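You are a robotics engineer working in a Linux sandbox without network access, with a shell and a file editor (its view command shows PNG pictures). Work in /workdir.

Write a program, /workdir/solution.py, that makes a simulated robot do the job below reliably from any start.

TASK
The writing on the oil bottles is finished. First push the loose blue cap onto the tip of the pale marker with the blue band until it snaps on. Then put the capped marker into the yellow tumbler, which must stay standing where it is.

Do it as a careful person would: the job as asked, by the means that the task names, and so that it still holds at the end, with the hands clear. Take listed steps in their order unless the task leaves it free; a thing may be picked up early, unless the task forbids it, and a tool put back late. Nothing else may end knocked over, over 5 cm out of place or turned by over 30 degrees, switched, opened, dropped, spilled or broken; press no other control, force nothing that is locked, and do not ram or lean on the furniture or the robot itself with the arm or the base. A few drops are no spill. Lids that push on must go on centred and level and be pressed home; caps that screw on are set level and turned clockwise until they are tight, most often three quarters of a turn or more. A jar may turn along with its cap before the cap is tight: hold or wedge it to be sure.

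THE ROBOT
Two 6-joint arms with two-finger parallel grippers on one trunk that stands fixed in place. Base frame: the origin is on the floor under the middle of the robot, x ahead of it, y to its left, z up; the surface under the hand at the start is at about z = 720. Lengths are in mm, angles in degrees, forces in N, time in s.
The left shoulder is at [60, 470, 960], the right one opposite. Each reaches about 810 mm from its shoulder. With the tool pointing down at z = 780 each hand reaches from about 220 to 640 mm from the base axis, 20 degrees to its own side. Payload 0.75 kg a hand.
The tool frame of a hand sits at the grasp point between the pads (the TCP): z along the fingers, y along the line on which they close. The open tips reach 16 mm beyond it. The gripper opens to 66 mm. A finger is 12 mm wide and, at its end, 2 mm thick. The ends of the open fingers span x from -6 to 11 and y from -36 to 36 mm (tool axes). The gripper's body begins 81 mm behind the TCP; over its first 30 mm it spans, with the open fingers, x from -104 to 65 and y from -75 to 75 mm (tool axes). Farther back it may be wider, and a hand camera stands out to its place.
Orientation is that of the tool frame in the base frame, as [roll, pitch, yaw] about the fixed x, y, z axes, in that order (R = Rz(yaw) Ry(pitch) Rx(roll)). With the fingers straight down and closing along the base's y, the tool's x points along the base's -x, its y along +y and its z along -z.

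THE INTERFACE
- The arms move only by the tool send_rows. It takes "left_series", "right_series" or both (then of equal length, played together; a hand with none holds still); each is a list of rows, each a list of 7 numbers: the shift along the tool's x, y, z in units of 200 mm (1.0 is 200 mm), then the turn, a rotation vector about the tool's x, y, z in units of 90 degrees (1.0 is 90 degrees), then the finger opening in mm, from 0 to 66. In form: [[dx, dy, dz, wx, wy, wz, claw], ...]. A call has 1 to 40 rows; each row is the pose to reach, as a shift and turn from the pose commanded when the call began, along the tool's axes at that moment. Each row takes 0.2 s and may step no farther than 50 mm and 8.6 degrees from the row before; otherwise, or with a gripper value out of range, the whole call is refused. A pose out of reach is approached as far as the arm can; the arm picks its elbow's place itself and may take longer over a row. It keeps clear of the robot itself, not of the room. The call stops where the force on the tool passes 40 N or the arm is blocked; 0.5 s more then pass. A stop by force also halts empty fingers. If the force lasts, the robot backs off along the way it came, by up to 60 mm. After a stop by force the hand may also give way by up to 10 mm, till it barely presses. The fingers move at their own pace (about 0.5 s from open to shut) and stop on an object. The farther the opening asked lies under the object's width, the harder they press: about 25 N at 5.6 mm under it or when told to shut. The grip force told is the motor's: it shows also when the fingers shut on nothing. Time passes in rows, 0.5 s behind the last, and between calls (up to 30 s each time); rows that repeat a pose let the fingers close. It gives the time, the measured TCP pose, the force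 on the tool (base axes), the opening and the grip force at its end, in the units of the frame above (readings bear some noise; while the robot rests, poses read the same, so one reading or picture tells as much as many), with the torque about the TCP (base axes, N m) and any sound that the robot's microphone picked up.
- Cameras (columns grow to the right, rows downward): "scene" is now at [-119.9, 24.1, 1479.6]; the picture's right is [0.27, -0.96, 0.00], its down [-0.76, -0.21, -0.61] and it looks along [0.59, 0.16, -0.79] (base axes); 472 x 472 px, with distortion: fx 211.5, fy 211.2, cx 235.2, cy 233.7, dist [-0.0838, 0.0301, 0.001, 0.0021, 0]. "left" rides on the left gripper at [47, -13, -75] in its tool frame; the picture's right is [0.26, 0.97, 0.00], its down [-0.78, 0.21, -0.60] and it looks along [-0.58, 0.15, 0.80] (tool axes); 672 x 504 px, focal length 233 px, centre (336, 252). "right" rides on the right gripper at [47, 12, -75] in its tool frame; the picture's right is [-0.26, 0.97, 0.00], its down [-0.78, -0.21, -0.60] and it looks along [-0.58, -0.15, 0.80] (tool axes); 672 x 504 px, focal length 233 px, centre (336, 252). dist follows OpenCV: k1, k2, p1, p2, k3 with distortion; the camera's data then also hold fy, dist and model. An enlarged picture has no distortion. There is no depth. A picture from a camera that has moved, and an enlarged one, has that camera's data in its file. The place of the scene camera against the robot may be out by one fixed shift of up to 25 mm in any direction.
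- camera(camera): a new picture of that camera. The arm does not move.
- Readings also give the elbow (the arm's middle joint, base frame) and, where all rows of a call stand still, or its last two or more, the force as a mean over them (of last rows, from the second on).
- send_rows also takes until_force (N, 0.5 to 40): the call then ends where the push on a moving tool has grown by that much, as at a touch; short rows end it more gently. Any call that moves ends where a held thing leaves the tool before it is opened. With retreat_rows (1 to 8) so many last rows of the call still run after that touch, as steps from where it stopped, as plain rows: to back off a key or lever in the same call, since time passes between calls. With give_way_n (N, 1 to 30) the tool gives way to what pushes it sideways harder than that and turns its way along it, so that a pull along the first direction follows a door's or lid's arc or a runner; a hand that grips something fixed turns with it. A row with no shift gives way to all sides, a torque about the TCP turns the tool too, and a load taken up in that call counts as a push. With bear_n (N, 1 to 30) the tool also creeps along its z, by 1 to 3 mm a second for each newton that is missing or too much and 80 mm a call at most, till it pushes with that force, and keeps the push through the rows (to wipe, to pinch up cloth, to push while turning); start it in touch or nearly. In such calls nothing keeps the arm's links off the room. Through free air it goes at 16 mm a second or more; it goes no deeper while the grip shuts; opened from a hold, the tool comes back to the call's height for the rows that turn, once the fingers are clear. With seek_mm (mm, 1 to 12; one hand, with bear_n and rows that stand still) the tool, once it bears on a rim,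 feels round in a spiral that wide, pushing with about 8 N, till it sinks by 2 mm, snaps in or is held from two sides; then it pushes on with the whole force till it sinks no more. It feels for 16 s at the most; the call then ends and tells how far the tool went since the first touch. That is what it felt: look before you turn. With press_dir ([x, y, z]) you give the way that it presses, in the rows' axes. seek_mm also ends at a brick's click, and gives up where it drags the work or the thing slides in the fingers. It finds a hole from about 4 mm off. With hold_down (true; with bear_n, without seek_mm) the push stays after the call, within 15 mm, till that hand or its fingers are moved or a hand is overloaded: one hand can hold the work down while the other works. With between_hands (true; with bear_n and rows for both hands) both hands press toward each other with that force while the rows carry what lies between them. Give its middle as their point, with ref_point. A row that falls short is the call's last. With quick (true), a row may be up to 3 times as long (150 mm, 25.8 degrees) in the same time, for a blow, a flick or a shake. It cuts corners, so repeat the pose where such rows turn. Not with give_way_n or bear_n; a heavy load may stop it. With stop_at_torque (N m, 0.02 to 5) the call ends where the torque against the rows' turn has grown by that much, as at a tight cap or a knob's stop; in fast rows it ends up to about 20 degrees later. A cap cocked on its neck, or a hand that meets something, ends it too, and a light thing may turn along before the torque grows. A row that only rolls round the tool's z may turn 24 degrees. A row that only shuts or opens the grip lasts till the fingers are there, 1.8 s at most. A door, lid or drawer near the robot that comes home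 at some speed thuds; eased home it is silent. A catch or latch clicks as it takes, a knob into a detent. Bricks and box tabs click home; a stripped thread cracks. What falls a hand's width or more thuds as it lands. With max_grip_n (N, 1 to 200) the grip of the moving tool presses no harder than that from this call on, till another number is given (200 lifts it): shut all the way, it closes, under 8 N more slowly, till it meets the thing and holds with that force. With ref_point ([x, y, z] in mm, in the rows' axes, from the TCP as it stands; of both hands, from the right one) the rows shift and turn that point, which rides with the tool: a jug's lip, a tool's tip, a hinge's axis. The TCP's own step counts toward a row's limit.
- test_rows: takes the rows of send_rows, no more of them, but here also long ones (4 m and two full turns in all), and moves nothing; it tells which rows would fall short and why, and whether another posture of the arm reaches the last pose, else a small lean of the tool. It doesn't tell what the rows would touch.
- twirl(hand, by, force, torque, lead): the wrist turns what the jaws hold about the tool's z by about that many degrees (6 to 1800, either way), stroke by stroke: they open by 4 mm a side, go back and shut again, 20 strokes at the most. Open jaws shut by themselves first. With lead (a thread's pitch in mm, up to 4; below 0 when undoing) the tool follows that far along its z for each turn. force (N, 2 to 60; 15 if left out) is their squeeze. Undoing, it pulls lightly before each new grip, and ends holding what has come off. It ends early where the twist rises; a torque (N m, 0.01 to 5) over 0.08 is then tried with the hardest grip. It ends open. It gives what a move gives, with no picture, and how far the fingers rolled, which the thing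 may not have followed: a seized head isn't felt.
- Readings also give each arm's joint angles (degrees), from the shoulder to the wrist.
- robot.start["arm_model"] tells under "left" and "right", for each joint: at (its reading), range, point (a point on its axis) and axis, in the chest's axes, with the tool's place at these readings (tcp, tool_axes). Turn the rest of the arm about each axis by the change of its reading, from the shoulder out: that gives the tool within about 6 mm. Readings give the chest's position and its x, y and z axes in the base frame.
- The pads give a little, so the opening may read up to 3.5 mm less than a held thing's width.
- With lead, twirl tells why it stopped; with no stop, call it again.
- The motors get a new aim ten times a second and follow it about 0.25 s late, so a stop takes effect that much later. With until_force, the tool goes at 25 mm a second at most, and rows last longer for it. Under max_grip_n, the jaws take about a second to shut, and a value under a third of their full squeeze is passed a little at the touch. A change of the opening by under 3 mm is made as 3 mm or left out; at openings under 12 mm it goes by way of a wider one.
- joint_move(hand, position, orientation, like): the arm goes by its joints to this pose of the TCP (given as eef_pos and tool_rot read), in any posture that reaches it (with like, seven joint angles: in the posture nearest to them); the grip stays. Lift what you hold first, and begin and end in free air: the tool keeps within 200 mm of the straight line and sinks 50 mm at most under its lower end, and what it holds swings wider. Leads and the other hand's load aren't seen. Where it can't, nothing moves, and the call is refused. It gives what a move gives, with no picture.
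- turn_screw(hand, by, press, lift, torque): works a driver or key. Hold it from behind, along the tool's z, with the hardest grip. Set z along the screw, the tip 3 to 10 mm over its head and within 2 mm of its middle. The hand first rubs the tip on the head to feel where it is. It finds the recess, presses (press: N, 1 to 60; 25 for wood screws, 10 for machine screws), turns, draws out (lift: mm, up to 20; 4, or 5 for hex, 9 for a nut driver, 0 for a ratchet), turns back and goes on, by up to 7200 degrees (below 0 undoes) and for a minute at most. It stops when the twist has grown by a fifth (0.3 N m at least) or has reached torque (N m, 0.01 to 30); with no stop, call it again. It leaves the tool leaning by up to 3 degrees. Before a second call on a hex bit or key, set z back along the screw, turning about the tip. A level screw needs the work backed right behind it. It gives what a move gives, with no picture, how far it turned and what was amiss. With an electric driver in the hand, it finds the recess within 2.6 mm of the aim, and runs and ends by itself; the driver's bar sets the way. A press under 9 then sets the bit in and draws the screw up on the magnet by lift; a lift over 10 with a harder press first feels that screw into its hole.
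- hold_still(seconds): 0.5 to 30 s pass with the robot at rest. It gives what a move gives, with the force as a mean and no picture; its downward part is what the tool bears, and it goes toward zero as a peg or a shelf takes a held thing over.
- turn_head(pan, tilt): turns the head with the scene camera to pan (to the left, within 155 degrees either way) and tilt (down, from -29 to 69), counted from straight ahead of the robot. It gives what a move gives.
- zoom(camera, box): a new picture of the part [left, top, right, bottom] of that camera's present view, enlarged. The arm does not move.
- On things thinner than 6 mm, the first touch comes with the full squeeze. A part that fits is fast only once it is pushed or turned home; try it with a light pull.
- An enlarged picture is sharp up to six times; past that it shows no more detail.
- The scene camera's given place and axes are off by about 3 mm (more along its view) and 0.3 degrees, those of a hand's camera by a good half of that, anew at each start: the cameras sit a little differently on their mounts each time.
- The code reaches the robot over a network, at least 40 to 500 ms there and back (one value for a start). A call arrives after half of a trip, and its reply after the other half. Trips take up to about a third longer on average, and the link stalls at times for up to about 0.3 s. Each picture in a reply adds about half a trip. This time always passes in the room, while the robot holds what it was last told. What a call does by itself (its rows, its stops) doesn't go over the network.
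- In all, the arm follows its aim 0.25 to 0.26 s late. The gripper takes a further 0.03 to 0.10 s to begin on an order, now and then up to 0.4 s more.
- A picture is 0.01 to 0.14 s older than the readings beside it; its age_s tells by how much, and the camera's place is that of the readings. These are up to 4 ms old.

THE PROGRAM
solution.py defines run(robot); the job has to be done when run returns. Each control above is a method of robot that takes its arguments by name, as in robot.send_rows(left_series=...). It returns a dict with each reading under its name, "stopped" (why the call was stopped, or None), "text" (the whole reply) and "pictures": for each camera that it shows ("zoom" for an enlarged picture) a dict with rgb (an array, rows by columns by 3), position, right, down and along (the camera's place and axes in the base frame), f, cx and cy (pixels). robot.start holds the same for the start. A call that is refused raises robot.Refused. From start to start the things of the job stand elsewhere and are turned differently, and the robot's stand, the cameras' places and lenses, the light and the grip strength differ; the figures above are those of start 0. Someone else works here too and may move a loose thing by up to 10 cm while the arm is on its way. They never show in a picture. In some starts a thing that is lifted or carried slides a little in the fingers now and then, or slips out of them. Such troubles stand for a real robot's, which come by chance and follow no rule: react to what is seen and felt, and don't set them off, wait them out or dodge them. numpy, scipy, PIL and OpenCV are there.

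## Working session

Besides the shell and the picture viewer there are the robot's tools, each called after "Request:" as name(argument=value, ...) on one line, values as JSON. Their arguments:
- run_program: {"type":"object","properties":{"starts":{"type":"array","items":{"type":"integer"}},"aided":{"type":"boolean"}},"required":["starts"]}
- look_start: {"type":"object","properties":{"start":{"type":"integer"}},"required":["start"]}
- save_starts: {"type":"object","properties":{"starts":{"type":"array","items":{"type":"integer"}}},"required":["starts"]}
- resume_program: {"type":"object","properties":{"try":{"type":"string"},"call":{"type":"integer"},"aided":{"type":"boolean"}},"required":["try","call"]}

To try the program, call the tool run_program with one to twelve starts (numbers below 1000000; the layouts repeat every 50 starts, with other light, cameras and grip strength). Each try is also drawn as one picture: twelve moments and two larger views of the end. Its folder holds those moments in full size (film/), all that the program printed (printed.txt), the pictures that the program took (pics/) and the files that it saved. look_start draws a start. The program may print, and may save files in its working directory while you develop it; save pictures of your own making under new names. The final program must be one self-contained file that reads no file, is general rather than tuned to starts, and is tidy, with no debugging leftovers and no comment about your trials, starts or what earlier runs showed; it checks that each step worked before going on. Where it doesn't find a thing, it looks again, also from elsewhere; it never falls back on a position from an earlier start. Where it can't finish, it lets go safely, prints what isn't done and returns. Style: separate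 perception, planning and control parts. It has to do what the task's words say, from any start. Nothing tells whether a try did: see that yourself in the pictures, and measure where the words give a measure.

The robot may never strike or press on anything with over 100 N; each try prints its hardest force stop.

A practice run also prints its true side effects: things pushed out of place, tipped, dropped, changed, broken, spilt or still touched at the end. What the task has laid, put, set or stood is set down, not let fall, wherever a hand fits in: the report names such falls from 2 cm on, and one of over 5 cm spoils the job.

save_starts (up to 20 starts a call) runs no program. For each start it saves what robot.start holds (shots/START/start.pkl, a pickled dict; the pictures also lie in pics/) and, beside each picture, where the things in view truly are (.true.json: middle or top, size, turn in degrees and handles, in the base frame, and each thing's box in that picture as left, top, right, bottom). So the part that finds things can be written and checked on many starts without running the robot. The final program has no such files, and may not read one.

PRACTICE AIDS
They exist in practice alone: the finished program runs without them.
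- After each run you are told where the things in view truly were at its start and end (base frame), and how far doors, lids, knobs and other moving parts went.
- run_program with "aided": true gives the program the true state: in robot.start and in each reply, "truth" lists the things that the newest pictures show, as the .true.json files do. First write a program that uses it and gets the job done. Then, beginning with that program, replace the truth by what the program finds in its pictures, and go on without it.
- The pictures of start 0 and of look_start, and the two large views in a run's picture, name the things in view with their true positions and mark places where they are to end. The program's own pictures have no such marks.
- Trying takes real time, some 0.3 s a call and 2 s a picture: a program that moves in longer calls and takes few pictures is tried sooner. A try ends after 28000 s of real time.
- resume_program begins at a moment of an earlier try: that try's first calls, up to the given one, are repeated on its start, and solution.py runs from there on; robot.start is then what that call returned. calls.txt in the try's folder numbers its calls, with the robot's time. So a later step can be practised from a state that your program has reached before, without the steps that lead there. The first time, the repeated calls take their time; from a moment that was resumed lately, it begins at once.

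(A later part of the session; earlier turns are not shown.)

Request:
run_program(starts=[1,2,3,4,5,6,7,8,9,10,11,12])

```text
start 1: the program ran to its end; ended at 187 s after 106 calls; force stops 0; side effects: none; picture: runs/012_start1/film.png
truly, at the start (base frame, mm): blue marker middle [402.0, 109.0, 729.0], turned -2.0 degrees; yellow tumbler middle [451.0, 284.0, 791.0], turned 156.0 degrees; blue marker cap middle [390.0, -71.0, 738.0], turned -90.0 degrees
truly, at the end (base frame, mm): blue marker middle [449.0, 286.0, 799.0], turned 172.0 degrees; yellow tumbler middle [451.0, 284.0, 791.0], turned 156.0 degrees; blue marker cap middle [449.0, 285.0, 742.0], turned -69.0 degrees
truly, parts that move: near sanitiser bottle press disc turns from 0 (shut) to 22 (open) degrees: 14 at the start, 14 to 14 on the way, 14 at the end
0.8] [-10.2, 15.5, -3.4] [0.9, -6.8, -0.3]
   F 10 depth 25.1 [0.8 0.7] [3.1, 6.6, 0.6] [1.5, -10.3, -1.1]
   F 12 depth 25.2 [0.4 0.5] [-2.9, 13.5, -1.0] [-3.4, -15.4, 0.3]
   F 14 depth 25.3 [0.2 0.6] [-12.0, 22.3, -3.5] [-1.1, -16.4, -1.4]
   F 16 depth 25.2 [-0.2  0.5] [-4.5, 17.7, -0.3] [-9.8, -24.6, 2.7]
   F 18 depth 25.6 [0.4 0.4] [4.3, 12.5, 0.9] [-5.6, -24.1, 0.7]
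   F 20 depth 27.3 [0.2 0.6] [-2.1, 18.4, -1.7] [1.4, -19.2, -0.8]
   F 22 depth 28.7 [-0.   0.7] [-8.8, 23.5, -3.1] [-4.0, -23.3, 0.7]
   >> 62 send_rows None ['heard: snap']
   F 24 depth 32.2 [-2.   1.2] [-3.7, 19.6, -1.6] [4.4, -16.6, -2.1]
   F 2 depth 31.7 [-0.3  1.4] [9.3, -11.4, -0.6] [6.6, 7.3, -3.5]
   F -4 depth 31.6 [-0.   1.2] [2.6, -10.5, 0.1] [2.8, 11.4, -0.9]
   F 0 depth 31.7 [0.1 1.1] [0.5, -5.8, -0.8] [2.4, 5.9, 0.8]
  fit 16 watch ["marker's body", 'cap'] agree [[31, 0], [15, 82], [52, 41]] differ [[75, 0], [18, 2], [2, 1]]
   left grip step [-1.  -0.  -1.6  0.2  1.6 -0. ] offsets [ 0.2 -0.1 -0.1 -1.1  0.4 -3.7 -1.7 -0.1  1.2]
   right grip step [ 0.3  0.1 -0.1  0.1 -0.2 -0.7] offsets [ -0.8  -0.2   0.3   0.7   0.8   0.2  -2.1 -16.    2.2]
  mouth [ 1.   0.3 25.7] tilt [-1.3 -0.5]
  fit 17 find_grip ['capped marker'] agree [[87]] differ [[19]]
  grip right [-0.4 -1.4  0.5 -1.   0.   2. ] [0.9 0.9 6.1] [-0.2  0.5 57.3] 18.7
  fit 18 watch ['capped marker'] agree [[57], [84], [82]] differ [[47], [30], [9]]
   right grip step [-0.1 -0.  -0.1  0.1  0.   0.3] offsets [ -0.8  -0.2   0.4   0.5   1.    0.2  -3.7 -16.6   2.2]
  fit 19 watch ['capped marker'] agree [[80], [88], [85]] differ [[58], [28], [5]]
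   right grip step [-0.2 -0.1 -0.4 -0.1  0.3 -1.9] offsets [ -0.8  -0.2   0.4   0.7   0.7   0.2  -4.2 -16.4   2.2]
  fit 20 find_grip ['capped marker'] agree [[74]] differ [[33]]
  grip left [-3.   0.6  0.7 -0.   1.1 -0.4] [  5.    0.6 120.9] [ -1.3   0.  -57.3] 16.3
  fit 21 confirm ['tumbler'] agree [[99]] differ [[8]]
  fit 22 find_grip ['capped marker'] agree [[129]] differ [[12]]
  grip left [-2.1  0.6 -0.3  0.3  1.1 -0.6] [  7.1   1.1 121.2] [ -2.4  -0.3 -57.2] 16.3
  fit 23 watch ['capped marker', 'tumbler'] agree [[80, 178], [34, 182]] differ [[29, 0], [42, 6]]
   left grip step [-0.2  0.3  1.   0.2 -0.1 -0.5] offsets [ 0.2 -0.   0.  -2.5 -0.2 -3.6 -1.3 -2.5  0.7]
  fit 24 watch ['capped marker', 'tumbler'] agree [[79, 148], [12, 183]] differ [[32, 0], [54, 7]]
   left grip step [ 0.4 -0.5  0.  -0.3 -0.2 -0.1] offsets [ 0.2 -0.   0.1 -2.6 -0.1 -3.6 -1.2 -2.2  0.6]

start 2: the program ran to its end; ended at 170 s after 95 calls; force stops 0; side effects: none; picture: runs/012_start2/film.png
truly, at the start (base frame, mm): blue marker middle [352.0, 109.0, 729.0], turned -2.0 degrees; yellow tumbler middle [322.0, 296.0, 791.0], turned 117.0 degrees; blue marker cap middle [340.0, -71.0, 738.0], turned -90.0 degrees
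truly, at the end (base frame, mm): blue marker middle [317.0, 295.0, 799.0], turned -122.0 degrees; yellow tumbler middle [322.0, 296.0, 791.0], turned 117.0 degrees; blue marker cap middle [318.0, 295.0, 742.0], turned 6.0 degrees; maroon rag middle [617.0, -321.0, 731.0], its own corners [[577.0, -182.0, 721.0], [501.0, -407.0, 727.0], [676.0, -418.0, 724.0], [711.0, -270.0, 725.0]], 63% lying open
truly, parts that move: near sanitiser bottle press disc turns from 0 (shut) to 22 (open) degrees: 14 at the start, 14 to 14 on the way, 14 at the end
0.4 -0.   0.4  4.2  1.8  1.   1.2  8.2  1.2]
   right grip step [-0.2 -0.  -0.4  0.2 -0.2 -0.1] offsets [ 1.4 -0.  -0.5 -2.8 -1.8 -0.2 -5.2 16.1 -0.7]
  mouth [-2.2  1.6 -9. ] tilt [ 0.  -0.4]
   F 4 depth 23.0 [ 0.3 -0.3] [-0.1, 3.8, -1.7] [-1.6, -4.1, -0.5]
   F 6 depth 25.1 [ 0.4 -0.5] [-5.9, 9.7, -3.4] [0.4, -3.2, -0.2]
   F 8 depth 25.1 [ 0.3 -0.7] [2.2, 6.2, -0.2] [-0.6, -6.1, -0.7]
   F 10 depth 25.4 [ 0.5 -1. ] [-8.2, 15.6, -4.0] [-3.4, -10.8, -0.2]
   F 12 depth 25.5 [ 0.4 -1. ] [-7.2, 16.9, -2.8] [-1.2, -12.5, -0.8]
   >> 54 send_rows None ['heard: snap']
   F 14 depth 26.5 [-0.1 -1.2] [7.3, 5.3, 1.4] [-6.8, -18.4, -1.0]
   F 2 depth 26.6 [-0.1 -1.3] [5.4, -4.2, -1.9] [0.6, -0.4, 0.5]
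   F -4 depth 26.3 [ 0.5 -1.1] [10.0, -14.0, 0.4] [2.4, 5.9, -2.8]
   F 0 depth 26.2 [ 0.5 -1.1] [4.9, -6.0, -1.5] [3.5, 3.7, -1.4]
  fit 16 watch ["marker's body", 'cap'] agree [[110, 11], [17, 69], [51, 44]] differ [[1, 10], [19, 15], [4, 3]]
   left grip step [-1.1  0.1  0.   0.   0.8 -0. ] offsets [ 0.4 -0.   0.4  4.2  1.8  0.9  1.3  8.2  1.3]
   right grip step [ 0.1  0.1  0.2  0.   0.5 -1.3] offsets [ 1.3 -0.  -0.5 -2.8 -1.9 -0.2 -4.7 16.1 -0.7]
  mouth [-0.4 -0.4 25. ] tilt [-0.7  0.2]
  fit 17 find_grip ['capped marker'] agree [[85]] differ [[39]]
  grip right [ 0.6  0.7  0.4  0.1 -0.3  0.7] [-0.9  2.7  8.7] [ 1.6 -0.  57.3] 18.9
  fit 18 watch ['capped marker'] agree [[57], [78], [93]] differ [[20], [37], [7]]
   right grip step [-0.  -0.  -0.1 -0.1  0.1  0.1] offsets [ 1.4 -0.1 -0.6 -3.2 -1.5 -0.2 -5.1 15.3 -0.3]
  fit 19 watch ['capped marker'] agree [[77], [91], [89]] differ [[22], [33], [11]]
   right grip step [-0.  -0.  -0.1  0.   0.1 -0.1] offsets [ 1.4 -0.1 -0.6 -3.2 -1.3 -0.2 -5.5 15.2 -0.4]
  fit 20 find_grip ['capped marker'] agree [[65]] differ [[33]]
  grip left [ 2.2 -3.1  0.1 -0.5 -0.6 -0.1] [ -2.4  -0.9 121.9] [  0.8  -0.  -57.3] 16.4
  fit 21 confirm ['tumbler'] agree [[191]] differ [[9]]
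  fit 22 find_grip ['capped marker'] agree [[91]] differ [[27]]
  grip left [ 6.3 -4.6 -0.4 -2.4 -3.5 -0.2] [-10.2  -0.4 122.2] [  5.   -0.5 -57.1] 16.4
  fit 23 watch ['capped marker', 'tumbler'] agree [[43, 180], [48, 180]] differ [[35, 0], [27, 9]]
   left grip step [ 0.7  0.9  0.2  0.5 -0.4  0. ] offsets [ 0.4 -0.   0.3  3.8  1.5  0.9  2.2  7.8  0.9]
  fit 24 watch ['capped marker', 'tumbler'] agree [[35, 141], [24, 180]] differ [[51, 0], [38, 10]]
   left grip step [ 1.  -0.5  0.2 -0.1 -0.5 -0.5] offsets [ 0.4 -0.   0.3  3.9  1.6  0.9  3.   8.2  1.1]

start 3: the program ran to its end; ended at 116 s after 87 calls; force stops 0; side effects: marker is still touched; marker/cap is still touched; picture: runs/012_start3/film.png
truly, at the start (base frame, mm): blue marker middle [352.0, 109.0, 729.0], turned -2.0 degrees; yellow tumbler middle [362.0, 287.0, 791.0], turned 1.0 degrees; blue marker cap middle [340.0, -71.0, 738.0], turned -90.0 degrees
truly, at the end (base frame, mm): blue marker middle [291.0, -89.0, 964.0], turned -4.0 degrees; yellow tumbler middle [362.0, 287.0, 791.0], turned 1.0 degrees; blue marker cap middle [291.0, -146.0, 958.0], turned 17.0 degrees; maroon rag middle [617.0, -321.0, 731.0], its own corners [[577.0, -182.0, 721.0], [501.0, -407.0, 727.0], [676.0, -418.0, 724.0], [711.0, -270.0, 725.0]], 63% lying open
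truly, parts that move: near sanitiser bottle press disc turns from 0 (shut) to 22 (open) degrees: 14 at the start, 14 to 14 on the way, 14 at the end
1 [-2.5 -1. ] [-2.8, 18.4, -0.7] [-3.3, -19.0, -1.1]
   F 20 depth 27.5 [-3.  -1.3] [-2.8, 20.7, 0.0] [-2.6, -21.0, -2.3]
   F 22 depth 28.2 [-4.5 -1.6] [-8.9, 27.0, -2.7] [-4.7, -23.4, -0.6]
   F 24 depth 29.5 [-5.1 -1.5] [-4.2, 24.1, -1.4] [-1.6, -22.5, -2.1]
   F 26 depth 32.2 [-6.2 -2.4] [5.6, 17.3, 0.1] [-6.0, -26.9, -0.4]
   >> 61 send_rows None ['heard: snap']
   F 28 depth 33.5 [-6.1 -1.7] [-4.1, 27.3, -2.3] [-4.8, -27.2, -2.2]
   F 2 depth 33.5 [-4.8 -1.1] [7.7, -11.1, 0.6] [2.4, 5.9, -2.2]
   F -4 depth 33.5 [-3.2 -1.1] [1.2, -11.9, -0.9] [6.3, 16.1, -2.8]
   F 0 depth 33.6 [-3.1 -1.1] [-1.6, -5.2, -2.3] [-0.1, 6.2, -1.4]
  fit 16 watch ["marker's body", 'cap'] agree [[93, 0], [22, 70], [48, 52]] differ [[18, 9], [4, 16], [11, 1]]
   left grip step [-1.1 -0.4  2.4 -0.   0.6  0.1] offsets [ 0.4 -0.2 -0.5  4.  -0.4  1.4  8.3  1.9  1.4]
   right grip step [ 1.2  0.2 -1.   0.6 -0.5 -1.8] offsets [ 0.2  0.1 -0.7 -0.3 -3.2  0.5  7.9 14.2 -1.4]
  mouth [-4.6  1.  25.4] tilt [ 0.9 -0.5]
  fit 17 find_grip ['capped marker'] agree [[72]] differ [[46]]
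  fit 18 find_grip ['capped marker'] agree [[96]] differ [[35]]
  grip right [ 5.7  2.7  1.5  0.7 -3.  -1.4] [ 0.  -1.5  5.8] [ 0.1  0.3 57.3] 18.5
  fit 19 watch ['capped marker'] agree [[13], [98], [110]] differ [[34], [34], [8]]
   right grip step [ 0.1  0.2  0.2  0.2  0.  -1. ] offsets [ 0.1  0.1 -0.6 -0.3 -3.1  0.5  6.4 12.4 -1.4]
  fit 20 watch ['capped marker'] agree [[6], [104], [111]] differ [[77], [30], [6]]
   right grip step [ 0.1 -0.   0.1 -0.1 -0.1  0.3] offsets [ 0.1  0.1 -0.5 -0.2 -3.   0.5  5.6 12.4 -1.3]
  fit 21 find_grip ['capped marker'] agree [[0]] differ [[46]]
  fit 22 find_grip ['capped marker'] agree [[0]] differ [[6]]
  fit 23 find_grip ['capped marker'] agree [[0]] differ [[30]]
  fit 24 find_grip ['capped marker'] agree [[2]] differ [[76]]
  fit 25 find_grip ['capped marker'] agree [[14]] differ [[66]]
Traceback (most recent call last):
  File "solution.py", line 1568, in run
    _run(Recorder(robot))
    ~~~~^^^^^^^^^^^^^^^^^
  File "solution.py", line 1490, in run
    Job(robot).go_on()
    ~~~~~~~~~~~~~~~~^^
  File "solution.py", line 1485, in go_on
    self.hand_over()
    ~~~~~~~~~~~~~~^^
  File "solution.py", line 1454, in hand_over
    self.check_grip(left)
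    ~~~~~~~~~~~~~~~^^^^^^
  File "solution.py", line 1300, in check_grip
    raise Trouble(f"the {hand.held.name} is not seen in the {hand.side} hand")
<run_path>.Trouble: the capped marker is not seen in the left hand

start 4: the program ran to its end; ended at 152 s after 99 calls; force stops 0; side effects: none; picture: runs/012_start4/film.png
truly, at the start (base frame, mm): blue marker middle [402.0, 59.0, 729.0], turned -2.0 degrees; yellow tumbler middle [519.0, 144.0, 791.0], turned -156.0 degrees; blue marker cap middle [390.0, -121.0, 738.0], turned -90.0 degrees
truly, at the end (base frame, mm): blue marker middle [504.0, 151.0, 799.0], turned -122.0 degrees; yellow tumbler middle [519.0, 144.0, 791.0], turned -156.0 degrees; blue marker cap middle [516.0, 145.0, 743.0], turned 134.0 degrees
truly, parts that move: near sanitiser bottle press disc turns from 0 (shut) to 22 (open) degrees: 14 at the start, 14 to 14 on the way, 14 at the end
 25.3 [0.6 2. ] [2.6, -2.0, -1.5] [-2.4, -3.2, 0.1]
   F 6 depth 26.0 [0.5 1.9] [0.5, 1.9, -1.1] [-1.2, -4.5, -1.9]
   F 8 depth 26.1 [0.6 1.8] [-10.1, 17.4, -4.4] [0.9, -7.3, -2.3]
   F 10 depth 26.2 [0.9 1.8] [0.7, 7.0, -1.1] [-3.8, -13.1, 1.4]
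   F 12 depth 26.3 [0.8 1.8] [-6.3, 18.0, -2.7] [-1.4, -13.5, -0.5]
   F 14 depth 26.6 [0.7 1.4] [2.9, 9.0, -1.4] [1.4, -14.3, -4.5]
   F 16 depth 26.9 [0.7 1.3] [-8.1, 24.4, -3.3] [-5.9, -21.4, -0.5]
   F 18 depth 27.4 [0.7 1.1] [-4.2, 21.3, -2.0] [-3.5, -22.7, 0.4]
   >> 59 send_rows None ['heard: snap']
   F 20 depth 30.2 [0.1 1.5] [-4.5, 21.2, -1.9] [-1.0, -18.7, -2.8]
   F 2 depth 30.6 [0.8 1.7] [5.9, -8.9, -1.6] [5.5, 6.2, -3.2]
   F -4 depth 30.5 [0.6 1.2] [5.0, -17.9, -2.4] [4.6, 14.4, -2.9]
   F 0 depth 30.4 [0.6 1.2] [0.0, -5.1, -2.0] [4.7, 9.5, -2.6]
  fit 16 watch ["marker's body", 'cap'] agree [[72, 69], [0, 62], [64, 57]] differ [[11, 15], [4, 15], [4, 1]]
   left grip step [-0.6 -0.3  1.5 -0.4  0.6 -0. ] offsets [ 0.1 -0.  -0.4  3.4 -0.8  2.4 10.7 -7.2 -0.1]
   right grip step [-0.4 -0.2 -0.5  0.1 -0.   2. ] offsets [ 0.2  0.1 -0.2 -5.7 -1.1 -1.6  7.3  5.5 -0.6]
  mouth [ 1.8  0.2 25.5] tilt [ 0.1 -1.7]
  fit 17 find_grip ['capped marker'] agree [[84]] differ [[21]]
  grip right [-1.   1.7  0.7 -0.1  2.5 -0. ] [ 1.5 -0.7  4.3] [-1.1  0.4 57.3] 18.8
  fit 18 watch ['capped marker'] agree [[61], [89], [150]] differ [[38], [24], [3]]
   right grip step [-0.1 -0.   0.1  0.1  0.  -1.2] offsets [ 0.2  0.1 -0.3 -5.6 -1.3 -1.6  8.3  6.5 -0.7]
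  fit 19 watch ['capped marker'] agree [[73], [98], [150]] differ [[40], [29], [5]]
   right grip step [ 0.1  0.  -0.1  0.  -0.1 -0.6] offsets [ 0.3  0.1 -0.3 -5.6 -1.  -1.7  7.7  6.3 -0.5]
  fit 20 find_grip ['capped marker'] agree [[69]] differ [[42]]
  grip left [-2.  -1.9 -0.2 -0.7  1.5 -0.7] [ -1.2   1.1 122.3] [  1.7  -0.1 -57.3] 16.4
  fit 21 confirm ['tumbler'] agree [[152]] differ [[48]]
  fit 22 find_grip ['capped marker'] agree [[108]] differ [[35]]
  grip left [ 1.3  1.8 -0.3  0.9 -0.7  0.2] [  0.6  -0.1 122.6] [  0.7   0.5 -57.3] 16.4
  fit 23 watch ['capped marker', 'tumbler'] agree [[56, 165], [61, 178]] differ [[47, 14], [23, 11]]
   left grip step [-0.3 -0.4 -1.  -0.1  0.   3.5] offsets [  0.1   0.1  -0.3   2.1   0.4   2.2  14.1 -10.2  -0. ]
  fit 24 watch ['capped marker', 'tumbler'] agree [[54, 143], [42, 176]] differ [[31, 9], [53, 14]]
   left grip step [ 0.2 -0.4 -1.  -0.1 -0.3 -1.7] offsets [  0.2   0.1  -0.3   2.    0.9   2.   16.4 -11.    0.4]

start 5: the program ran to its end; ended at 41 s after 24 calls; force stops 0; side effects: marker is still touched; picture: runs/012_start5/film.png
truly, at the start (base frame, mm): blue marker middle [352.0, 59.0, 729.0], turned -2.0 degrees; yellow tumbler middle [389.0, 240.0, 791.0], turned 121.0 degrees; blue marker cap middle [340.0, -121.0, 738.0], turned -90.0 degrees
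truly, at the end (base frame, mm): blue marker middle [352.0, 68.0, 769.0], turned -2.0 degrees; yellow tumbler middle [389.0, 240.0, 791.0], turned 121.0 degrees; blue marker cap middle [340.0, -121.0, 738.0], turned -90.0 degrees; maroon rag middle [617.0, -370.0, 731.0], its own corners [[577.0, -232.0, 721.0], [501.0, -457.0, 727.0], [676.0, -468.0, 724.0], [711.0, -320.0, 725.0]], 63% lying open; black phone middle [747.0, -123.0, 725.0], turned -78.0 degrees
  fit 1 gauge ['tumbler', 'marker', 'cap'] agree [[191, 54, 0], [90, 103, 0], [0, 41, 77]] differ [[9, 3, 0], [5, 10, 0], [0, 6, 2]]
survey {'tumbler': array([381.7, 232.7, 790.7]), 'marker': array([345.4,  50.6, 729. ]), 'cap': array([ 334.2, -129. ,  738. ])}
fetch marker cost 0.0
  fit 2 confirm ['marker'] agree [[107]] differ [[6]]
  fit 3 confirm ['tumbler'] agree [[190]] differ [[10]]
  fit 4 sight ['marker', 'tumbler', 'cap'] agree [[103, 0, 51]] differ [[7, 0, 0]]
  offsets left [-0.2  0.1  0.1 -0.2  0.9 -1.6 -1.3 -3.8  0.3]
  fit 5 sight ['marker'] agree [[144]] differ [[12]]
  offsets left [-0.3  0.1  0.1 -0.1  1.  -1.6 -1.7 -5.5  0.6]
  at [-2.   0.7 -1.2 -0.1 -0.4  0.2] 40.0
  fit 6 find_grip ['marker'] agree [[145]] differ [[4]]
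  grip left [ 0.8  1.2 -0.5 -0.  -1.6 -0.5] [-62.7   1.2  29.1] [ 55.7   0.  -13.6] 16.2
fetch cap cost 0.0
  fit 7 confirm ['cap'] agree [[77]] differ [[1]]
  fit 8 confirm ['tumbler'] agree [[150]] differ [[13]]
  fit 9 sight ['cap', 'tumbler'] agree [[24, 0]] differ [[16, 0]]
Traceback (most recent call last):
  File "solution.py", line 1568, in run
    _run(Recorder(robot))
    ~~~~^^^^^^^^^^^^^^^^^
  File "solution.py", line 1490, in run
    Job(robot).go_on()
    ~~~~~~~~~~~~~~~~^^
  File "solution.py", line 1483, in go_on
    self.fetch(self.right, CAP)
    ~~~~~~~~~~^^^^^^^^^^^^^^^^^
  File "solution.py", line 1390, in fetch
    self.pick(hand, shape, grasp)
    ~~~~~~~~~^^^^^^^^^^^^^^^^^^^^
  File "solution.py", line 1361, in pick
    self.sight(hand, [shape] + [other for other in self.table.places if other is not shape], 45 * hand.unsure ** 0.5)
    ~~~~~~~~~~^^^^^^^^^^^^^^^^^^^^^^^^^^^^^^^^^^^^^^^^^^^^^^^^^^^^^^^^^^^^^^^^^^^^^^^^^^^^^^^^^^^^^^^^^^^^^^^^^^^^^^^
  File "solution.py", line 1287, in sight
    raise Trouble(f"the {hand.side} hand doesn't see the {shapes[0].name}")
<run_path>.Trouble: the right hand doesn't see the cap

start 6: the program ran to its end; ended at 55 s after 32 calls; force stops 0; side effects: marker is still touched; marker/cap is still touched; picture: runs/012_start6/film.png
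truly, at the start (base frame, mm): blue marker middle [402.0, 59.0, 729.0], turned -2.0 degrees; yellow tumbler middle [499.0, 30.0, 791.0], turned -19.0 degrees; blue marker cap middle [390.0, -121.0, 738.0], turned -90.0 degrees
truly, at the end (base frame, mm): blue marker middle [369.0, 90.0, 894.0], turned 0.0 degrees; yellow tumbler middle [499.0, 30.0, 791.0], turned -19.0 degrees; blue marker cap middle [367.0, -26.0, 905.0], turned 9.0 degrees
  fit 1 gauge ['tumbler', 'marker', 'cap'] agree [[181, 84, 0], [101, 91, 0], [52, 45, 73]] differ [[19, 0, 0], [10, 1, 0], [5, 0, 3]]
survey {'tumbler': array([503.5,  47.1, 790.7]), 'marker': array([406.1,  75.9, 729. ]), 'cap': array([ 394.4, -103.6,  738. ])}
fetch marker cost 0.6
  fit 2 confirm ['marker'] agree [[93]] differ [[1]]
  fit 3 confirm ['tumbler'] agree [[184]] differ [[16]]
  fit 4 sight ['marker', 'tumbler', 'cap'] agree [[68, 42, 0]] differ [[11, 10, 0]]
  offsets left [ 0.8 -0.4 -0.3 -1.3  0.1 -0.3  1.1 11.9  2. ]
  fit 5 sight ['marker'] agree [[161]] differ [[26]]
  offsets left [ 0.8 -0.4 -0.2 -1.2  0.2 -0.2  0.5 12.3  2.2]
  at [ 1.7 -2.  -3.   0.3  0.2 -0.4] 40.3
  fit 6 find_grip ['marker'] agree [[85]] differ [[37]]
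  grip left [ 1.3 -2.4 -0.2 -0.9 -0.1  0.5] [66.6  2.4 52.6] [-49.4  -0.9 -29. ] 16.2
fetch cap cost 0.0
  fit 7 confirm ['cap'] agree [[74]] differ [[2]]
  fit 8 confirm ['tumbler'] agree [[182]] differ [[18]]
  fit 9 sight ['cap', 'tumbler'] agree [[52, 0]] differ [[0, 0]]
  offsets right [-0.1 -0.  -0.2  1.5 -0.4  0.2  3.2  2.6  0.1]
  fit 10 sight ['cap'] agree [[109]] differ [[15]]
  offsets right [-0.1 -0.  -0.3  2.1 -0.6  0.2  4.8  3.7  0. ]
  at [-0.9 -0.3 -0.9  0.   0.   0.1] 40.0
  fit 11 find_grip ['cap'] agree [[70]] differ [[15]]
  grip right [ 0.8 -0.9  0.5 -1.6  2.4 -3.5] [ 1.4  0.8 -3.4] [-2.4 -1.6 57.2] 18.5
  fit 12 find_grip ['marker'] agree [[103]] differ [[34]]
  grip left [-0.2  0.1 -0.3  0.5  0.4  0.3] [66.8  2.3 52.9] [-49.2  -0.3 -29.4] 16.2
  fit 13 find_grip ['cap'] agree [[19]] differ [[40]]
  fit 14 find_grip ['cap'] agree [[16]] differ [[39]]
  fit 15 find_grip ['cap'] agree [[16]] differ [[41]]
  fit 16 find_grip ['cap'] agree [[17]] differ [[38]]
  fit 17 find_grip ['cap'] agree [[18]] differ [[41]]
Traceback (most recent call last):
  File "solution.py", line 1568, in run
    _run(Recorder(robot))
    ~~~~^^^^^^^^^^^^^^^^^
  File "solution.py", line 1490, in run
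    Job(robot).go_on()
    ~~~~~~~~~~~~~~~~^^
  File "solution.py", line 1484, in go_on
    self.put_cap_on()
    ~~~~~~~~~~~~~~~^^
  File "solution.py", line 1426, in put_cap_on
    self.line_up()
    ~~~~~~~~~~~~^^
  File "solution.py", line 1405, in line_up
    self.check_grip(hand)
    ~~~~~~~~~~~~~~~^^^^^^
  File "solution.py", line 1300, in check_grip
    raise Trouble(f"the {hand.held.name} is not seen in the {hand.side} hand")
<run_path>.Trouble: the cap is not seen in the right hand

start 7: the program ran to its end; ended at 93 s after 70 calls; force stops 0; side effects: marker is still touched; marker/cap is still touched; picture: runs/012_start7/film.png
truly, at the start (base frame, mm): blue marker middle [402.0, 59.0, 729.0], turned -2.0 degrees; yellow tumbler middle [458.0, 191.0, 791.0], turned 92.0 degrees; blue marker cap middle [390.0, -121.0, 738.0], turned -90.0 degrees
truly, at the end (base frame, mm): blue marker middle [375.0, 94.0, 901.0], turned -7.0 degrees; yellow tumbler middle [458.0, 191.0, 791.0], turned 92.0 degrees; blue marker cap middle [375.0, 21.0, 899.0], turned -5.0 degrees
8] [-2.2 -0.8 57.3] 18.7
  fit 14 watch ['marker', 'cap'] agree [[168, 27], [19, 60], [112, 60]] differ [[5, 4], [13, 18], [8, 17]]
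   left grip step [-0.   0.  -0.   0.   0.  -0.1] offsets [ 0.6 -0.1  0.   0.2 -0.1 -2.5 -3.  10.5  0. ]
   right grip step [ 1.   0.2  1.3  0.  -1.  -0.1] offsets [ 0.9  0.  -0.4 -0.7 -0.5  0.2 -0.8 14.2 -0.7]
  mouth [ -1.8  -7.8 -27. ] tilt [ 0.2 -1.3]
  fit 15 watch ['marker', 'cap'] agree [[160, 24], [33, 62], [114, 60]] differ [[4, 20], [12, 15], [7, 18]]
   left grip step [-0.3  0.1  0.   0.   0.1 -0.1] offsets [ 0.6 -0.2  0.   0.  -0.2 -2.2 -2.8 10.8  0.1]
   right grip step [ 0.1 -0.1 -0.2  0.1 -0.3  0.1] offsets [ 0.9 -0.  -0.4 -1.2 -0.2  0.2 -0.2 14.  -0.5]
  mouth [-1.8 -2.3 -9.1] tilt [ 0.1 -1.2]
   F 4 depth 24.9 [-1.5 -1. ] [10.5, -6.2, 2.3] [1.5, -2.0, -2.6]
   F 6 depth 25.0 [-1.4 -1.1] [2.6, 1.0, 0.7] [-0.3, -5.7, -2.5]
   F 8 depth 25.3 [-1.7 -1. ] [9.1, -3.2, 1.2] [-6.9, -12.2, 0.2]
   F 10 depth 25.5 [-1.5 -1.3] [-8.4, 14.9, -4.3] [-4.2, -12.9, -1.2]
   F 12 depth 26.0 [-1.4 -1.6] [1.6, 10.0, -0.5] [2.4, -11.2, -3.3]
   F 14 depth 26.0 [-1.2 -1.6] [-1.8, 15.7, -1.2] [-3.0, -15.0, -2.0]
   F 16 depth 27.1 [-1.3 -2. ] [0.9, 12.6, -0.7] [-2.9, -17.9, -3.0]
   F 18 depth 28.5 [-2.1 -3. ] [-11.8, 27.6, -4.8] [-6.0, -20.9, 0.5]
   F 20 depth 30.5 [-2.6 -2.8] [-9.5, 26.3, -4.4] [-2.7, -19.4, -2.2]
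   F 22 depth 34.3 [-2.6 -3. ] [-2.5, 18.3, -3.0] [1.4, -17.4, -3.8]
   F 24 depth 38.1 [-3.1 -3.2] [1.7, 16.0, -1.3] [-0.1, -17.7, -2.6]
   F 2 depth 33.8 [-3.7 -3.3] [10.7, -12.6, 2.2] [-1.0, 1.7, -1.9]
   F -4 depth 22.5 [-0.3 -2.5] [3.0, -4.6, -0.8] [3.8, 5.1, -2.4]
   F 0 depth 23.1 [-0.2 -2.3] [9.7, -7.5, 2.2] [-0.5, -0.6, -0.3]
  fit 16 watch ["marker's body", 'cap'] agree [[112, 32], [0, 59], [52, 51]] differ [[1, 17], [0, 4], [7, 15]]
   left grip step [-1.3 -0.5  1.9 -0.3  2.1  0.1] offsets [ 0.7 -0.1  0.1  0.2 -0.2 -2.4 -2.6 10.9 -0.2]
   right grip step [ 3.5  1.3 -4.6  1.   0.7 -2.1] offsets [ 0.8 -0.  -0.4 -1.1 -0.1  0.2 -0.4 11.  -0.3]
  mouth [-1.2  0.9 10.1] tilt [-1.6  1.5]
Traceback (most recent call last):
  File "solution.py", line 1568, in run
    _run(Recorder(robot))
    ~~~~^^^^^^^^^^^^^^^^^
  File "solution.py", line 1490, in run
    Job(robot).go_on()
    ~~~~~~~~~~~~~~~~^^
  File "solution.py", line 1484, in go_on
    self.put_cap_on()
    ~~~~~~~~~~~~~~~^^
  File "solution.py", line 1430, in put_cap_on
    raise Trouble("the cap did not snap on")
<run_path>.Trouble: the cap did not snap on

start 8: the program ran to its end; ended at 31 s after 20 calls; force stops 0; side effects: marker is still touched; picture: runs/012_start8/film.png
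truly, at the start (base frame, mm): blue marker middle [302.0, 109.0, 729.0], turned -2.0 degrees; yellow tumbler middle [389.0, 177.0, 791.0], turned 28.0 degrees; blue marker cap middle [290.0, -71.0, 738.0], turned -90.0 degrees
truly, at the end (base frame, mm): blue marker middle [304.0, 98.0, 777.0], turned -1.0 degrees; yellow tumbler middle [389.0, 177.0, 791.0], turned 28.0 degrees; blue marker cap middle [290.0, -71.0, 738.0], turned -90.0 degrees; maroon rag middle [567.0, -320.0, 731.0], its own corners [[527.0, -182.0, 721.0], [451.0, -407.0, 727.0], [626.0, -418.0, 724.0], [661.0, -270.0, 725.0]], 63% lying open; second oil bottle press disc middle [709.0, -440.0, 882.0], turned to 0.0 degrees (shut 0.0, open 22.0); white cap middle [709.0, -440.0, 868.0], turned -107.0 degrees; black phone middle [697.0, -73.0, 725.0], turned -78.0 degrees; first oil bottle press disc middle [728.0, -369.0, 882.0], turned to 0.0 degrees (shut 0.0, open 22.0); white cap middle [728.0, -369.0, 868.0], turned -94.0 degrees; near sanitiser bottle press disc middle [711.0, -228.0, 882.0], turned to 14.0 degrees (shut 0.0, open 22.0)
truly, parts that move: first oil bottle press disc turns from 0 (shut) to 22 (open) degrees: 0 at the start, 0 to 0 on the way, 0 at the end; near sanitiser bottle press disc turns from 0 (shut) to 22 (open) degrees: 14 at the start, 14 to 14 on the way, 14 at the end; second oil bottle press disc turns from 0 (shut) to 22 (open) degrees: 0 at the start, 0 to 0 on the way, 0 at the end
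  fit 1 gauge ['tumbler', 'marker', 'cap'] agree [[188, 97, 0], [124, 100, 0], [0, 51, 68]] differ [[12, 3, 0], [14, 7, 0], [0, 4, 1]]
survey {'tumbler': array([380.5, 166. , 790.7]), 'marker': array([293.4,  97.8, 729. ]), 'cap': array([280.9, -81.4, 738. ])}
fetch marker cost 2.3
  fit 2 confirm ['marker'] agree [[100]] differ [[4]]
  fit 3 confirm ['tumbler'] agree [[130]] differ [[14]]
  fit 4 sight ['marker', 'tumbler', 'cap'] agree [[94, 107, 51]] differ [[3, 8, 0]]
  offsets left [ -1.    0.1  -0.    4.4   2.1   0.7  -4.8 -15.8   1.8]
  fit 5 sight ['marker'] agree [[169]] differ [[6]]
  offsets left [ -1.    0.1  -0.1   4.5   2.2   0.7  -4.7 -16.4   1.8]
  at [ 1.7 -2.1  1.7  0.1 -0.1  0. ] 40.0
  fit 6 find_grip ['marker'] agree [[164]] differ [[5]]
  grip left [ 0.5  2.5  0.2 -0.1 -1.1 -0.2] [-65.4   2.5  -8.8] [55.1  0.1 15.7] 16.4
fetch cap cost 1.4
83, in go_on
    self.fetch(self.right, CAP)
    ~~~~~~~~~~^^^^^^^^^^^^^^^^^
  File "solution.py", line 1390, in fetch
    self.pick(hand, shape, grasp)
    ~~~~~~~~~^^^^^^^^^^^^^^^^^^^^
  File "solution.py", line 1357, in pick
    self.make_way(hand, [lookout, tool()])
    ~~~~~~~~~~~~~^^^^^^^^^^^^^^^^^^^^^^^^^
  File "solution.py", line 1348, in make_way
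    self.travel(other, plan_wait(other, self.room(spheres=needed), self.spots))
                       ~~~~~~~~~^^^^^^^^^^^^^^^^^^^^^^^^^^^^^^^^^^^^^^^^^^^^^^
  File "solution.py", line 905, in plan_wait
    return cheapest([(air_cost(hand, room, shifted(hand.pose, shift), 20, 70) + np.linalg.norm(shift) / 300,
                      shifted(hand.pose, shift)) for shift in shifts], f"the {hand.side} hand can't make way")
  File "solution.py", line 884, in cheapest
    raise Trouble(lack)
<run_path>.Trouble: the left hand can't make way

start 9: the program ran to its end; ended at 156 s after 99 calls; force stops 0; side effects: none; picture: runs/012_start9/film.png
truly, at the start (base frame, mm): blue marker middle [352.0, 59.0, 729.0], turned -2.0 degrees; yellow tumbler middle [286.0, 202.0, 791.0], turned 69.0 degrees; blue marker cap middle [340.0, -121.0, 738.0], turned -90.0 degrees
truly, at the end (base frame, mm): blue marker middle [283.0, 202.0, 799.0], turned -97.0 degrees; yellow tumbler middle [286.0, 202.0, 791.0], turned 69.0 degrees; blue marker cap middle [284.0, 202.0, 742.0], turned -6.0 degrees; maroon rag middle [617.0, -370.0, 731.0], its own corners [[577.0, -232.0, 721.0], [501.0, -457.0, 727.0], [676.0, -468.0, 724.0], [711.0, -320.0, 725.0]], 63% lying open
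truly, parts that move: near sanitiser bottle press disc turns from 0 (shut) to 22 (open) degrees: 14 at the start, 14 to 14 on the way, 14 at the end
  18.5 -1.7]
  mouth [-4.1  1.6 -9.7] tilt [ 0.1 -0.2]
   F 4 depth 25.8 [ 0.1 -0.8] [6.6, -3.7, 2.0] [6.7, 2.1, -4.6]
   F 6 depth 25.9 [ 0.1 -0.8] [-5.2, 9.4, -3.3] [1.3, -0.8, -2.9]
   F 8 depth 26.1 [ 0.1 -0.8] [-13.2, 18.8, -4.6] [2.8, -3.2, -3.3]
   F 10 depth 26.3 [-0.3 -0.3] [-11.8, 18.3, -4.1] [-3.5, -8.6, -0.2]
   F 12 depth 26.7 [-0.4 -0.4] [-11.7, 21.2, -3.5] [-0.1, -9.1, -1.3]
   F 14 depth 26.7 [-1.4 -0.3] [-16.8, 28.9, -5.1] [-1.4, -14.1, -1.3]
   F 16 depth 26.9 [-2.1 -0.2] [-7.1, 21.6, -1.2] [-2.6, -15.5, -1.5]
   >> 55 send_rows None ['heard: snap']
   F 18 depth 28.1 [-2.  -1.1] [6.6, 9.2, 4.0] [-1.8, -17.2, -1.5]
   F 2 depth 27.9 [-1.1 -1.1] [9.4, -10.5, 2.0] [-0.7, 0.5, -1.8]
   F -4 depth 28.0 [-1.1 -1.6] [4.5, -11.8, 0.5] [-1.0, 6.7, -0.8]
   F 0 depth 28.0 [-1.1 -1.5] [-7.8, 4.8, -1.9] [4.1, 5.4, -3.3]
  fit 16 watch ["marker's body", 'cap'] agree [[133, 30], [1, 80], [50, 54]] differ [[0, 18], [2, 10], [1, 21]]
   left grip step [-1.5 -0.   0.2  0.1  1.4 -0.1] offsets [ 0.4 -0.1  0.2  1.8  1.   1.4 -0.2  9.1  1.1]
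   right grip step [ 0.2  0.2  0.1  0.8  1.1 -1.2] offsets [ 0.9  0.1 -0.6  0.4 -1.5  0.3  0.4 18.  -1.7]
  mouth [-1.4  1.2 25.6] tilt [-0.8  1.2]
  fit 17 find_grip ['capped marker'] agree [[97]] differ [[22]]
  grip right [ 2.5  1.1  2.   0.3 -0.7 -0.4] [-1.5 -0.4 12.4] [-0.3  0.5 57.3] 18.5
  fit 18 watch ['capped marker'] agree [[61], [93], [91]] differ [[37], [27], [21]]
   right grip step [0.  0.  0.  0.1 0.  2.4] offsets [ 0.9  0.  -0.5  0.4 -1.1  0.3 -1.4 16.6 -1.4]
  fit 19 watch ['capped marker'] agree [[83], [103], [97]] differ [[28], [23], [18]]
   right grip step [ 0.1  0.   0.1 -0.1  0.1 -3.1] offsets [ 0.9  0.  -0.5  0.4 -1.1  0.4 -1.4 16.6 -1.4]
  fit 20 find_grip ['capped marker'] agree [[80]] differ [[35]]
  grip left [ 1.2 -1.7 -0.9  0.2 -0.2  0.2] [  0.7  -1.3 123.9] [  0.1  -0.3 -57.3] 16.1
  fit 21 confirm ['tumbler'] agree [[189]] differ [[11]]
  fit 22 find_grip ['capped marker'] agree [[127]] differ [[4]]
  grip left [-1.5  0.2 -0.9  0.2  1.   0.4] [  2.2  -1.6 124.8] [ -0.9  -0.1 -57.3] 16.4
  fit 23 watch ['capped marker', 'tumbler'] agree [[74, 177], [50, 174]] differ [[24, 0], [38, 15]]
   left grip step [ 0.1  0.4  0.9  0.2 -0.3 -0.5] offsets [ 0.5 -0.1  0.2  1.5 -0.   1.6 -0.8 11.5  0.3]
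  fit 24 watch ['capped marker', 'tumbler'] agree [[60, 149], [23, 176]] differ [[24, 0], [48, 13]]
   left grip step [ 0.9  0.2 -0.   0.1 -0.4 -0.2] offsets [ 0.6 -0.1  0.2  1.5 -0.1  1.6 -0.7 12.5  0.2]

start 10: the program ran to its end; ended at 99 s after 59 calls; force stops 0; side effects: marker is still touched; marker/cap is still touched; picture: runs/012_start10/film.png
truly, at the start (base frame, mm): blue marker middle [402.0, 59.0, 729.0], turned -2.0 degrees; yellow tumbler middle [432.0, 225.0, 791.0], turned -98.0 degrees; blue marker cap middle [390.0, -121.0, 738.0], turned -90.0 degrees
truly, at the end (base frame, mm): blue marker middle [370.0, 120.0, 905.0], turned 1.0 degrees; yellow tumbler middle [432.0, 225.0, 791.0], turned -98.0 degrees; blue marker cap middle [380.0, 57.0, 884.0], turned 71.0 degrees
truly, parts that move: near sanitiser bottle press disc turns from 0 (shut) to 22 (open) degrees: 14 at the start, 14 to 14 on the way, 14 at the end
[ 0.1  0.2 -0.2  0.2 -0.3 -0.1] [-65.7   0.7  28.9] [ 56.    0.3 -12.3] 16.2
  fit 13 find_grip ['cap'] agree [[42]] differ [[20]]
  grip right [-0.2  0.1  0.1  0.2  0.7 -0.3] [ 5.1 -1.5 -7.4] [-3.7  0.7 57.2] 18.4
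  fit 14 watch ['marker', 'cap'] agree [[126, 1], [6, 35], [96, 44]] differ [[12, 15], [19, 41], [23, 7]]
   left grip step [-0.3  0.   0.3  0.1  0.6 -0.1] offsets [ -0.7   0.4   0.1   2.2  -0.8  -1.9   0.3 -14.6  -2. ]
   right grip step [-0.3 -0.  -0.4  1.7  0.2 -0.1] offsets [ -0.9  -0.4  -0.2   0.1   1.7   0.4   4.2 -10.2   2.1]
  mouth [ 18.4   8.9 -45.3] tilt [1.7 2.9]
  fit 15 watch ['marker', 'cap'] agree [[121, 0], [5, 69], [118, 43]] differ [[7, 26], [35, 9], [16, 16]]
   left grip step [-0.5 -0.1  0.1 -0.   0.4 -0.1] offsets [ -0.7   0.4   0.1   2.5  -0.8  -1.8   1.1 -15.3  -2. ]
   right grip step [ 0.   0.1 -0.  -1.5 -0.3 -2.3] offsets [ -0.9  -0.4  -0.2   0.2   1.9   0.4   3.7 -10.8   2.3]
  mouth [ 0.3 -2.3 -9.7] tilt [-1.1 -1.4]
   F 4 depth 26.9 [-0.7 -0.2] [4.8, -0.9, 0.4] [4.0, 0.5, -3.0]
   F 6 depth 26.9 [-1.3 -0.7] [-7.5, 10.2, -3.3] [1.2, -2.1, -3.0]
   F 8 depth 26.8 [-2. -1.] [-1.2, 6.5, -1.0] [3.4, -2.5, -4.0]
   F 10 depth 26.9 [-2.1 -0.9] [-5.8, 12.2, -3.2] [4.1, -6.2, -4.7]
   F 12 depth 27.2 [-2.4 -0.9] [-2.4, 11.7, -1.8] [-3.7, -13.6, -0.1]
   F 14 depth 27.6 [-2.3 -1. ] [6.4, 6.6, 1.2] [-3.2, -16.7, 0.2]
   F 16 depth 27.8 [-2.3 -0.7] [-6.9, 17.3, -2.8] [-5.3, -19.8, -0.4]
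   F 18 depth 30.2 [-3.7  1. ] [-3.3, 16.4, -0.4] [2.0, -13.9, -3.6]
   F 20 depth 39.5 [-6.4  2.7] [-6.3, 15.1, -2.4] [2.4, -11.1, -4.8]
   F 2 depth 34.4 [-6.3 -1.1] [3.4, -6.6, 1.6] [6.7, 8.1, -5.2]
   F -4 depth 18.8 [-0.6  0.2] [7.4, -8.5, 0.5] [4.3, 5.2, -1.0]
   F 0 depth 20.2 [-1.1 -0.6] [4.5, -1.5, 1.5] [6.6, 3.8, -3.4]
  fit 16 watch ["marker's body", 'cap'] agree [[103, 0], [0, 15], [57, 19]] differ [[6, 25], [7, 21], [12, 23]]
Traceback (most recent call last):
  File "solution.py", line 1568, in run
    _run(Recorder(robot))
    ~~~~^^^^^^^^^^^^^^^^^
  File "solution.py", line 1490, in run
    Job(robot).go_on()
    ~~~~~~~~~~~~~~~~^^
  File "solution.py", line 1484, in go_on
    self.put_cap_on()
    ~~~~~~~~~~~~~~~^^
  File "solution.py", line 1428, in put_cap_on
    self.watch(self.hands, 4, shapes=[BODY, CAP])
    ~~~~~~~~~~^^^^^^^^^^^^^^^^^^^^^^^^^^^^^^^^^^^
  File "solution.py", line 1317, in watch
    raise Trouble(f"the {shape.name} is not seen where it should be")
<run_path>.Trouble: the cap is not seen where it should be

start 11: the program ran to its end; ended at 36 s after 26 calls; force stops 0; side effects: marker is still touched; picture: runs/012_start11/film.png
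truly, at the start (base frame, mm): blue marker middle [402.0, 59.0, 729.0], turned -2.0 degrees; yellow tumbler middle [487.0, 42.0, 791.0], turned 69.0 degrees; blue marker cap middle [390.0, -121.0, 738.0], turned -90.0 degrees
truly, at the end (base frame, mm): blue marker middle [402.0, 71.0, 771.0], turned 0.0 degrees; yellow tumbler middle [487.0, 42.0, 791.0], turned 69.0 degrees; blue marker cap middle [390.0, -121.0, 738.0], turned -90.0 degrees; maroon rag middle [667.0, -370.0, 731.0], its own corners [[627.0, -232.0, 721.0], [551.0, -457.0, 727.0], [726.0, -468.0, 724.0], [761.0, -320.0, 725.0]], 63% lying open; black phone middle [797.0, -123.0, 725.0], turned -78.0 degrees
  fit 1 gauge ['tumbler', 'marker', 'cap'] agree [[189, 91, 27], [139, 88, 0], [68, 41, 67]] differ [[11, 3, 0], [10, 4, 0], [10, 3, 0]]
survey {'tumbler': array([478.3,  54.9, 790.7]), 'marker': array([393.1,  71.4, 729. ]), 'cap': array([ 381.5, -108.2,  738. ])}
fetch marker cost 1.2
  fit 2 confirm ['marker'] agree [[85]] differ [[5]]
  fit 3 confirm ['tumbler'] agree [[190]] differ [[10]]
  fit 4 sight ['marker', 'tumbler', 'cap'] agree [[47, 23, 0]] differ [[5, 11, 0]]
  offsets left [ 0.4 -0.2  0.2 -1.   1.4 -0.8 -4.2 11.1  2.1]
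  fit 5 sight ['marker'] agree [[166]] differ [[14]]
  offsets left [ 0.5 -0.2  0.2 -0.5  1.3 -0.9 -3.6 12.   1.9]
  at [-0.3  0.9  0.9 -0.  -0.1 -0.1] 40.0
  fit 6 find_grip ['marker'] agree [[40]] differ [[24]]
  grip left [ 1.   0.4 -0.3  0.2 -0.1 -0.1] [87.6 -0.4 58.4] [-49.7   0.2 -28.5] 16.3
fetch cap cost 0.0
  fit 7 confirm ['cap'] agree [[67]] differ [[0]]
  fit 8 confirm ['tumbler'] agree [[192]] differ [[8]]
  fit 9 sight ['cap', 'tumbler'] agree [[29, 0]] differ [[10, 0]]
  offsets right [ 0.2  0.  -0.2 -0.2 -1.1  0.   1.2  3.9 -0.5]
  fit 10 sight ['cap'] agree [[53]] differ [[73]]
Traceback (most recent call last):
  File "solution.py", line 1568, in run
    _run(Recorder(robot))
    ~~~~^^^^^^^^^^^^^^^^^
  File "solution.py", line 1490, in run
    Job(robot).go_on()
    ~~~~~~~~~~~~~~~~^^
  File "solution.py", line 1483, in go_on
    self.fetch(self.right, CAP)
    ~~~~~~~~~~^^^^^^^^^^^^^^^^^
  File "solution.py", line 1390, in fetch
    self.pick(hand, shape, grasp)
    ~~~~~~~~~^^^^^^^^^^^^^^^^^^^^
  File "solution.py", line 1363, in pick
    self.sight(hand, [shape], 12)
    ~~~~~~~~~~^^^^^^^^^^^^^^^^^^^
  File "solution.py", line 1287, in sight
    raise Trouble(f"the {hand.side} hand doesn't see the {shapes[0].name}")
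<run_path>.Trouble: the right hand doesn't see the cap

start 12: the program ran to its end; ended at 113 s after 67 calls; force stops 0; side effects: marker is still touched; marker/cap is still touched; picture: runs/012_start12/film.png
truly, at the start (base frame, mm): blue marker middle [352.0, 59.0, 729.0], turned -2.0 degrees; yellow tumbler middle [366.0, 201.0, 791.0], turned -65.0 degrees; blue marker cap middle [340.0, -121.0, 738.0], turned -90.0 degrees
truly, at the end (base frame, mm): blue marker middle [319.0, 42.0, 851.0], turned -5.0 degrees; yellow tumbler middle [366.0, 201.0, 791.0], turned -65.0 degrees; blue marker cap middle [317.0, -28.0, 849.0], turned 1.0 degrees
[57.3 -0.  -0.4] 16.5
  fit 13 find_grip ['cap'] agree [[64]] differ [[16]]
  grip right [ 0.9  0.2  1.3  0.2 -0.7 -1.2] [ 1.4 -1.4 -3.6] [-1.5 -0.2 57.3] 18.7
  fit 14 watch ['marker', 'cap'] agree [[145, 13], [26, 60], [108, 53]] differ [[7, 8], [8, 16], [1, 0]]
   left grip step [-0.2  0.1 -0.   0.  -0.1 -0. ] offsets [ 0.  -0.1  0.1  0.6  1.1  2.1 -2.4  7.   1.2]
   right grip step [ 0.3  0.2  0.5  0.1 -0.2 -0.5] offsets [ 0.3 -0.2 -0.4  2.  -0.1  0.2 -0.1  6.5  0.5]
  mouth [  2.   -3.2 -35.2] tilt [ 1.3 -1.4]
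  fit 15 watch ['marker', 'cap'] agree [[130, 24], [32, 58], [125, 59]] differ [[7, 16], [15, 20], [3, 0]]
   left grip step [ 0.1 -0.   0.   0.  -0.  -0. ] offsets [ 0.  -0.1  0.1  0.4  1.1  2.  -2.7  7.5  1.2]
   right grip step [-0.1 -0.1 -0.3 -0.2 -0.   0.1] offsets [ 0.3 -0.2 -0.5  2.  -0.   0.2 -0.3  6.5  0.6]
  mouth [-3.8  1.6 -8.6] tilt [-0. -0.]
   F 4 depth 25.2 [ 0.1 -1. ] [-2.0, 3.2, -3.0] [-2.6, -5.9, 0.9]
   F 6 depth 26.0 [-0.1 -1.1] [-10.0, 18.2, -3.3] [-4.5, -11.1, -1.4]
   F 8 depth 26.5 [-0.5 -0.8] [3.0, 2.3, -1.3] [-2.7, -12.6, 0.1]
   F 10 depth 26.4 [-0.6 -0.8] [-4.8, 15.2, -2.2] [-7.0, -15.4, 4.3]
   F 12 depth 27.0 [-1.4 -0.9] [-6.7, 21.0, -2.9] [-0.8, -13.3, -2.0]
   F 14 depth 27.5 [-1.4 -1.1] [-2.1, 15.4, -0.9] [-0.6, -17.2, 1.0]
   F 16 depth 29.2 [-1.4 -1. ] [4.2, 10.3, -0.7] [-2.0, -18.6, 2.5]
   F 18 depth 30.9 [-1.6 -1.2] [-1.5, 16.3, -2.0] [-0.7, -18.7, -0.8]
   F 20 depth 32.8 [-1.8 -1.1] [-1.8, 18.5, -2.9] [-1.7, -20.7, -0.2]
   F 22 depth 36.9 [-2.6 -1.2] [-2.6, 21.6, -2.8] [-1.5, -20.0, -2.4]
   F 2 depth 33.8 [-3.  -1.1] [-1.3, -1.5, -1.2] [2.5, 2.7, -0.5]
   F -4 depth 24.5 [-2.8 -3.7] [5.1, -9.4, 1.0] [6.0, 6.2, -2.7]
   F 0 depth 24.8 [-2.8 -3.2] [-4.0, 6.9, 0.2] [2.1, 0.6, 0.0]
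  fit 16 watch ["marker's body", 'cap'] agree [[0, 25], [2, 66], [0, 51]] differ [[111, 9], [13, 14], [69, 1]]
Traceback (most recent call last):
  File "solution.py", line 1568, in run
    _run(Recorder(robot))
    ~~~~^^^^^^^^^^^^^^^^^
  File "solution.py", line 1490, in run
    Job(robot).go_on()
    ~~~~~~~~~~~~~~~~^^
  File "solution.py", line 1484, in go_on
    self.put_cap_on()
    ~~~~~~~~~~~~~~~^^
  File "solution.py", line 1428, in put_cap_on
    self.watch(self.hands, 4, shapes=[BODY, CAP])
    ~~~~~~~~~~^^^^^^^^^^^^^^^^^^^^^^^^^^^^^^^^^^^
  File "solution.py", line 1317, in watch
    raise Trouble(f"the {shape.name} is not seen where it should be")
<run_path>.Trouble: the marker's body is not seen where it should be
```

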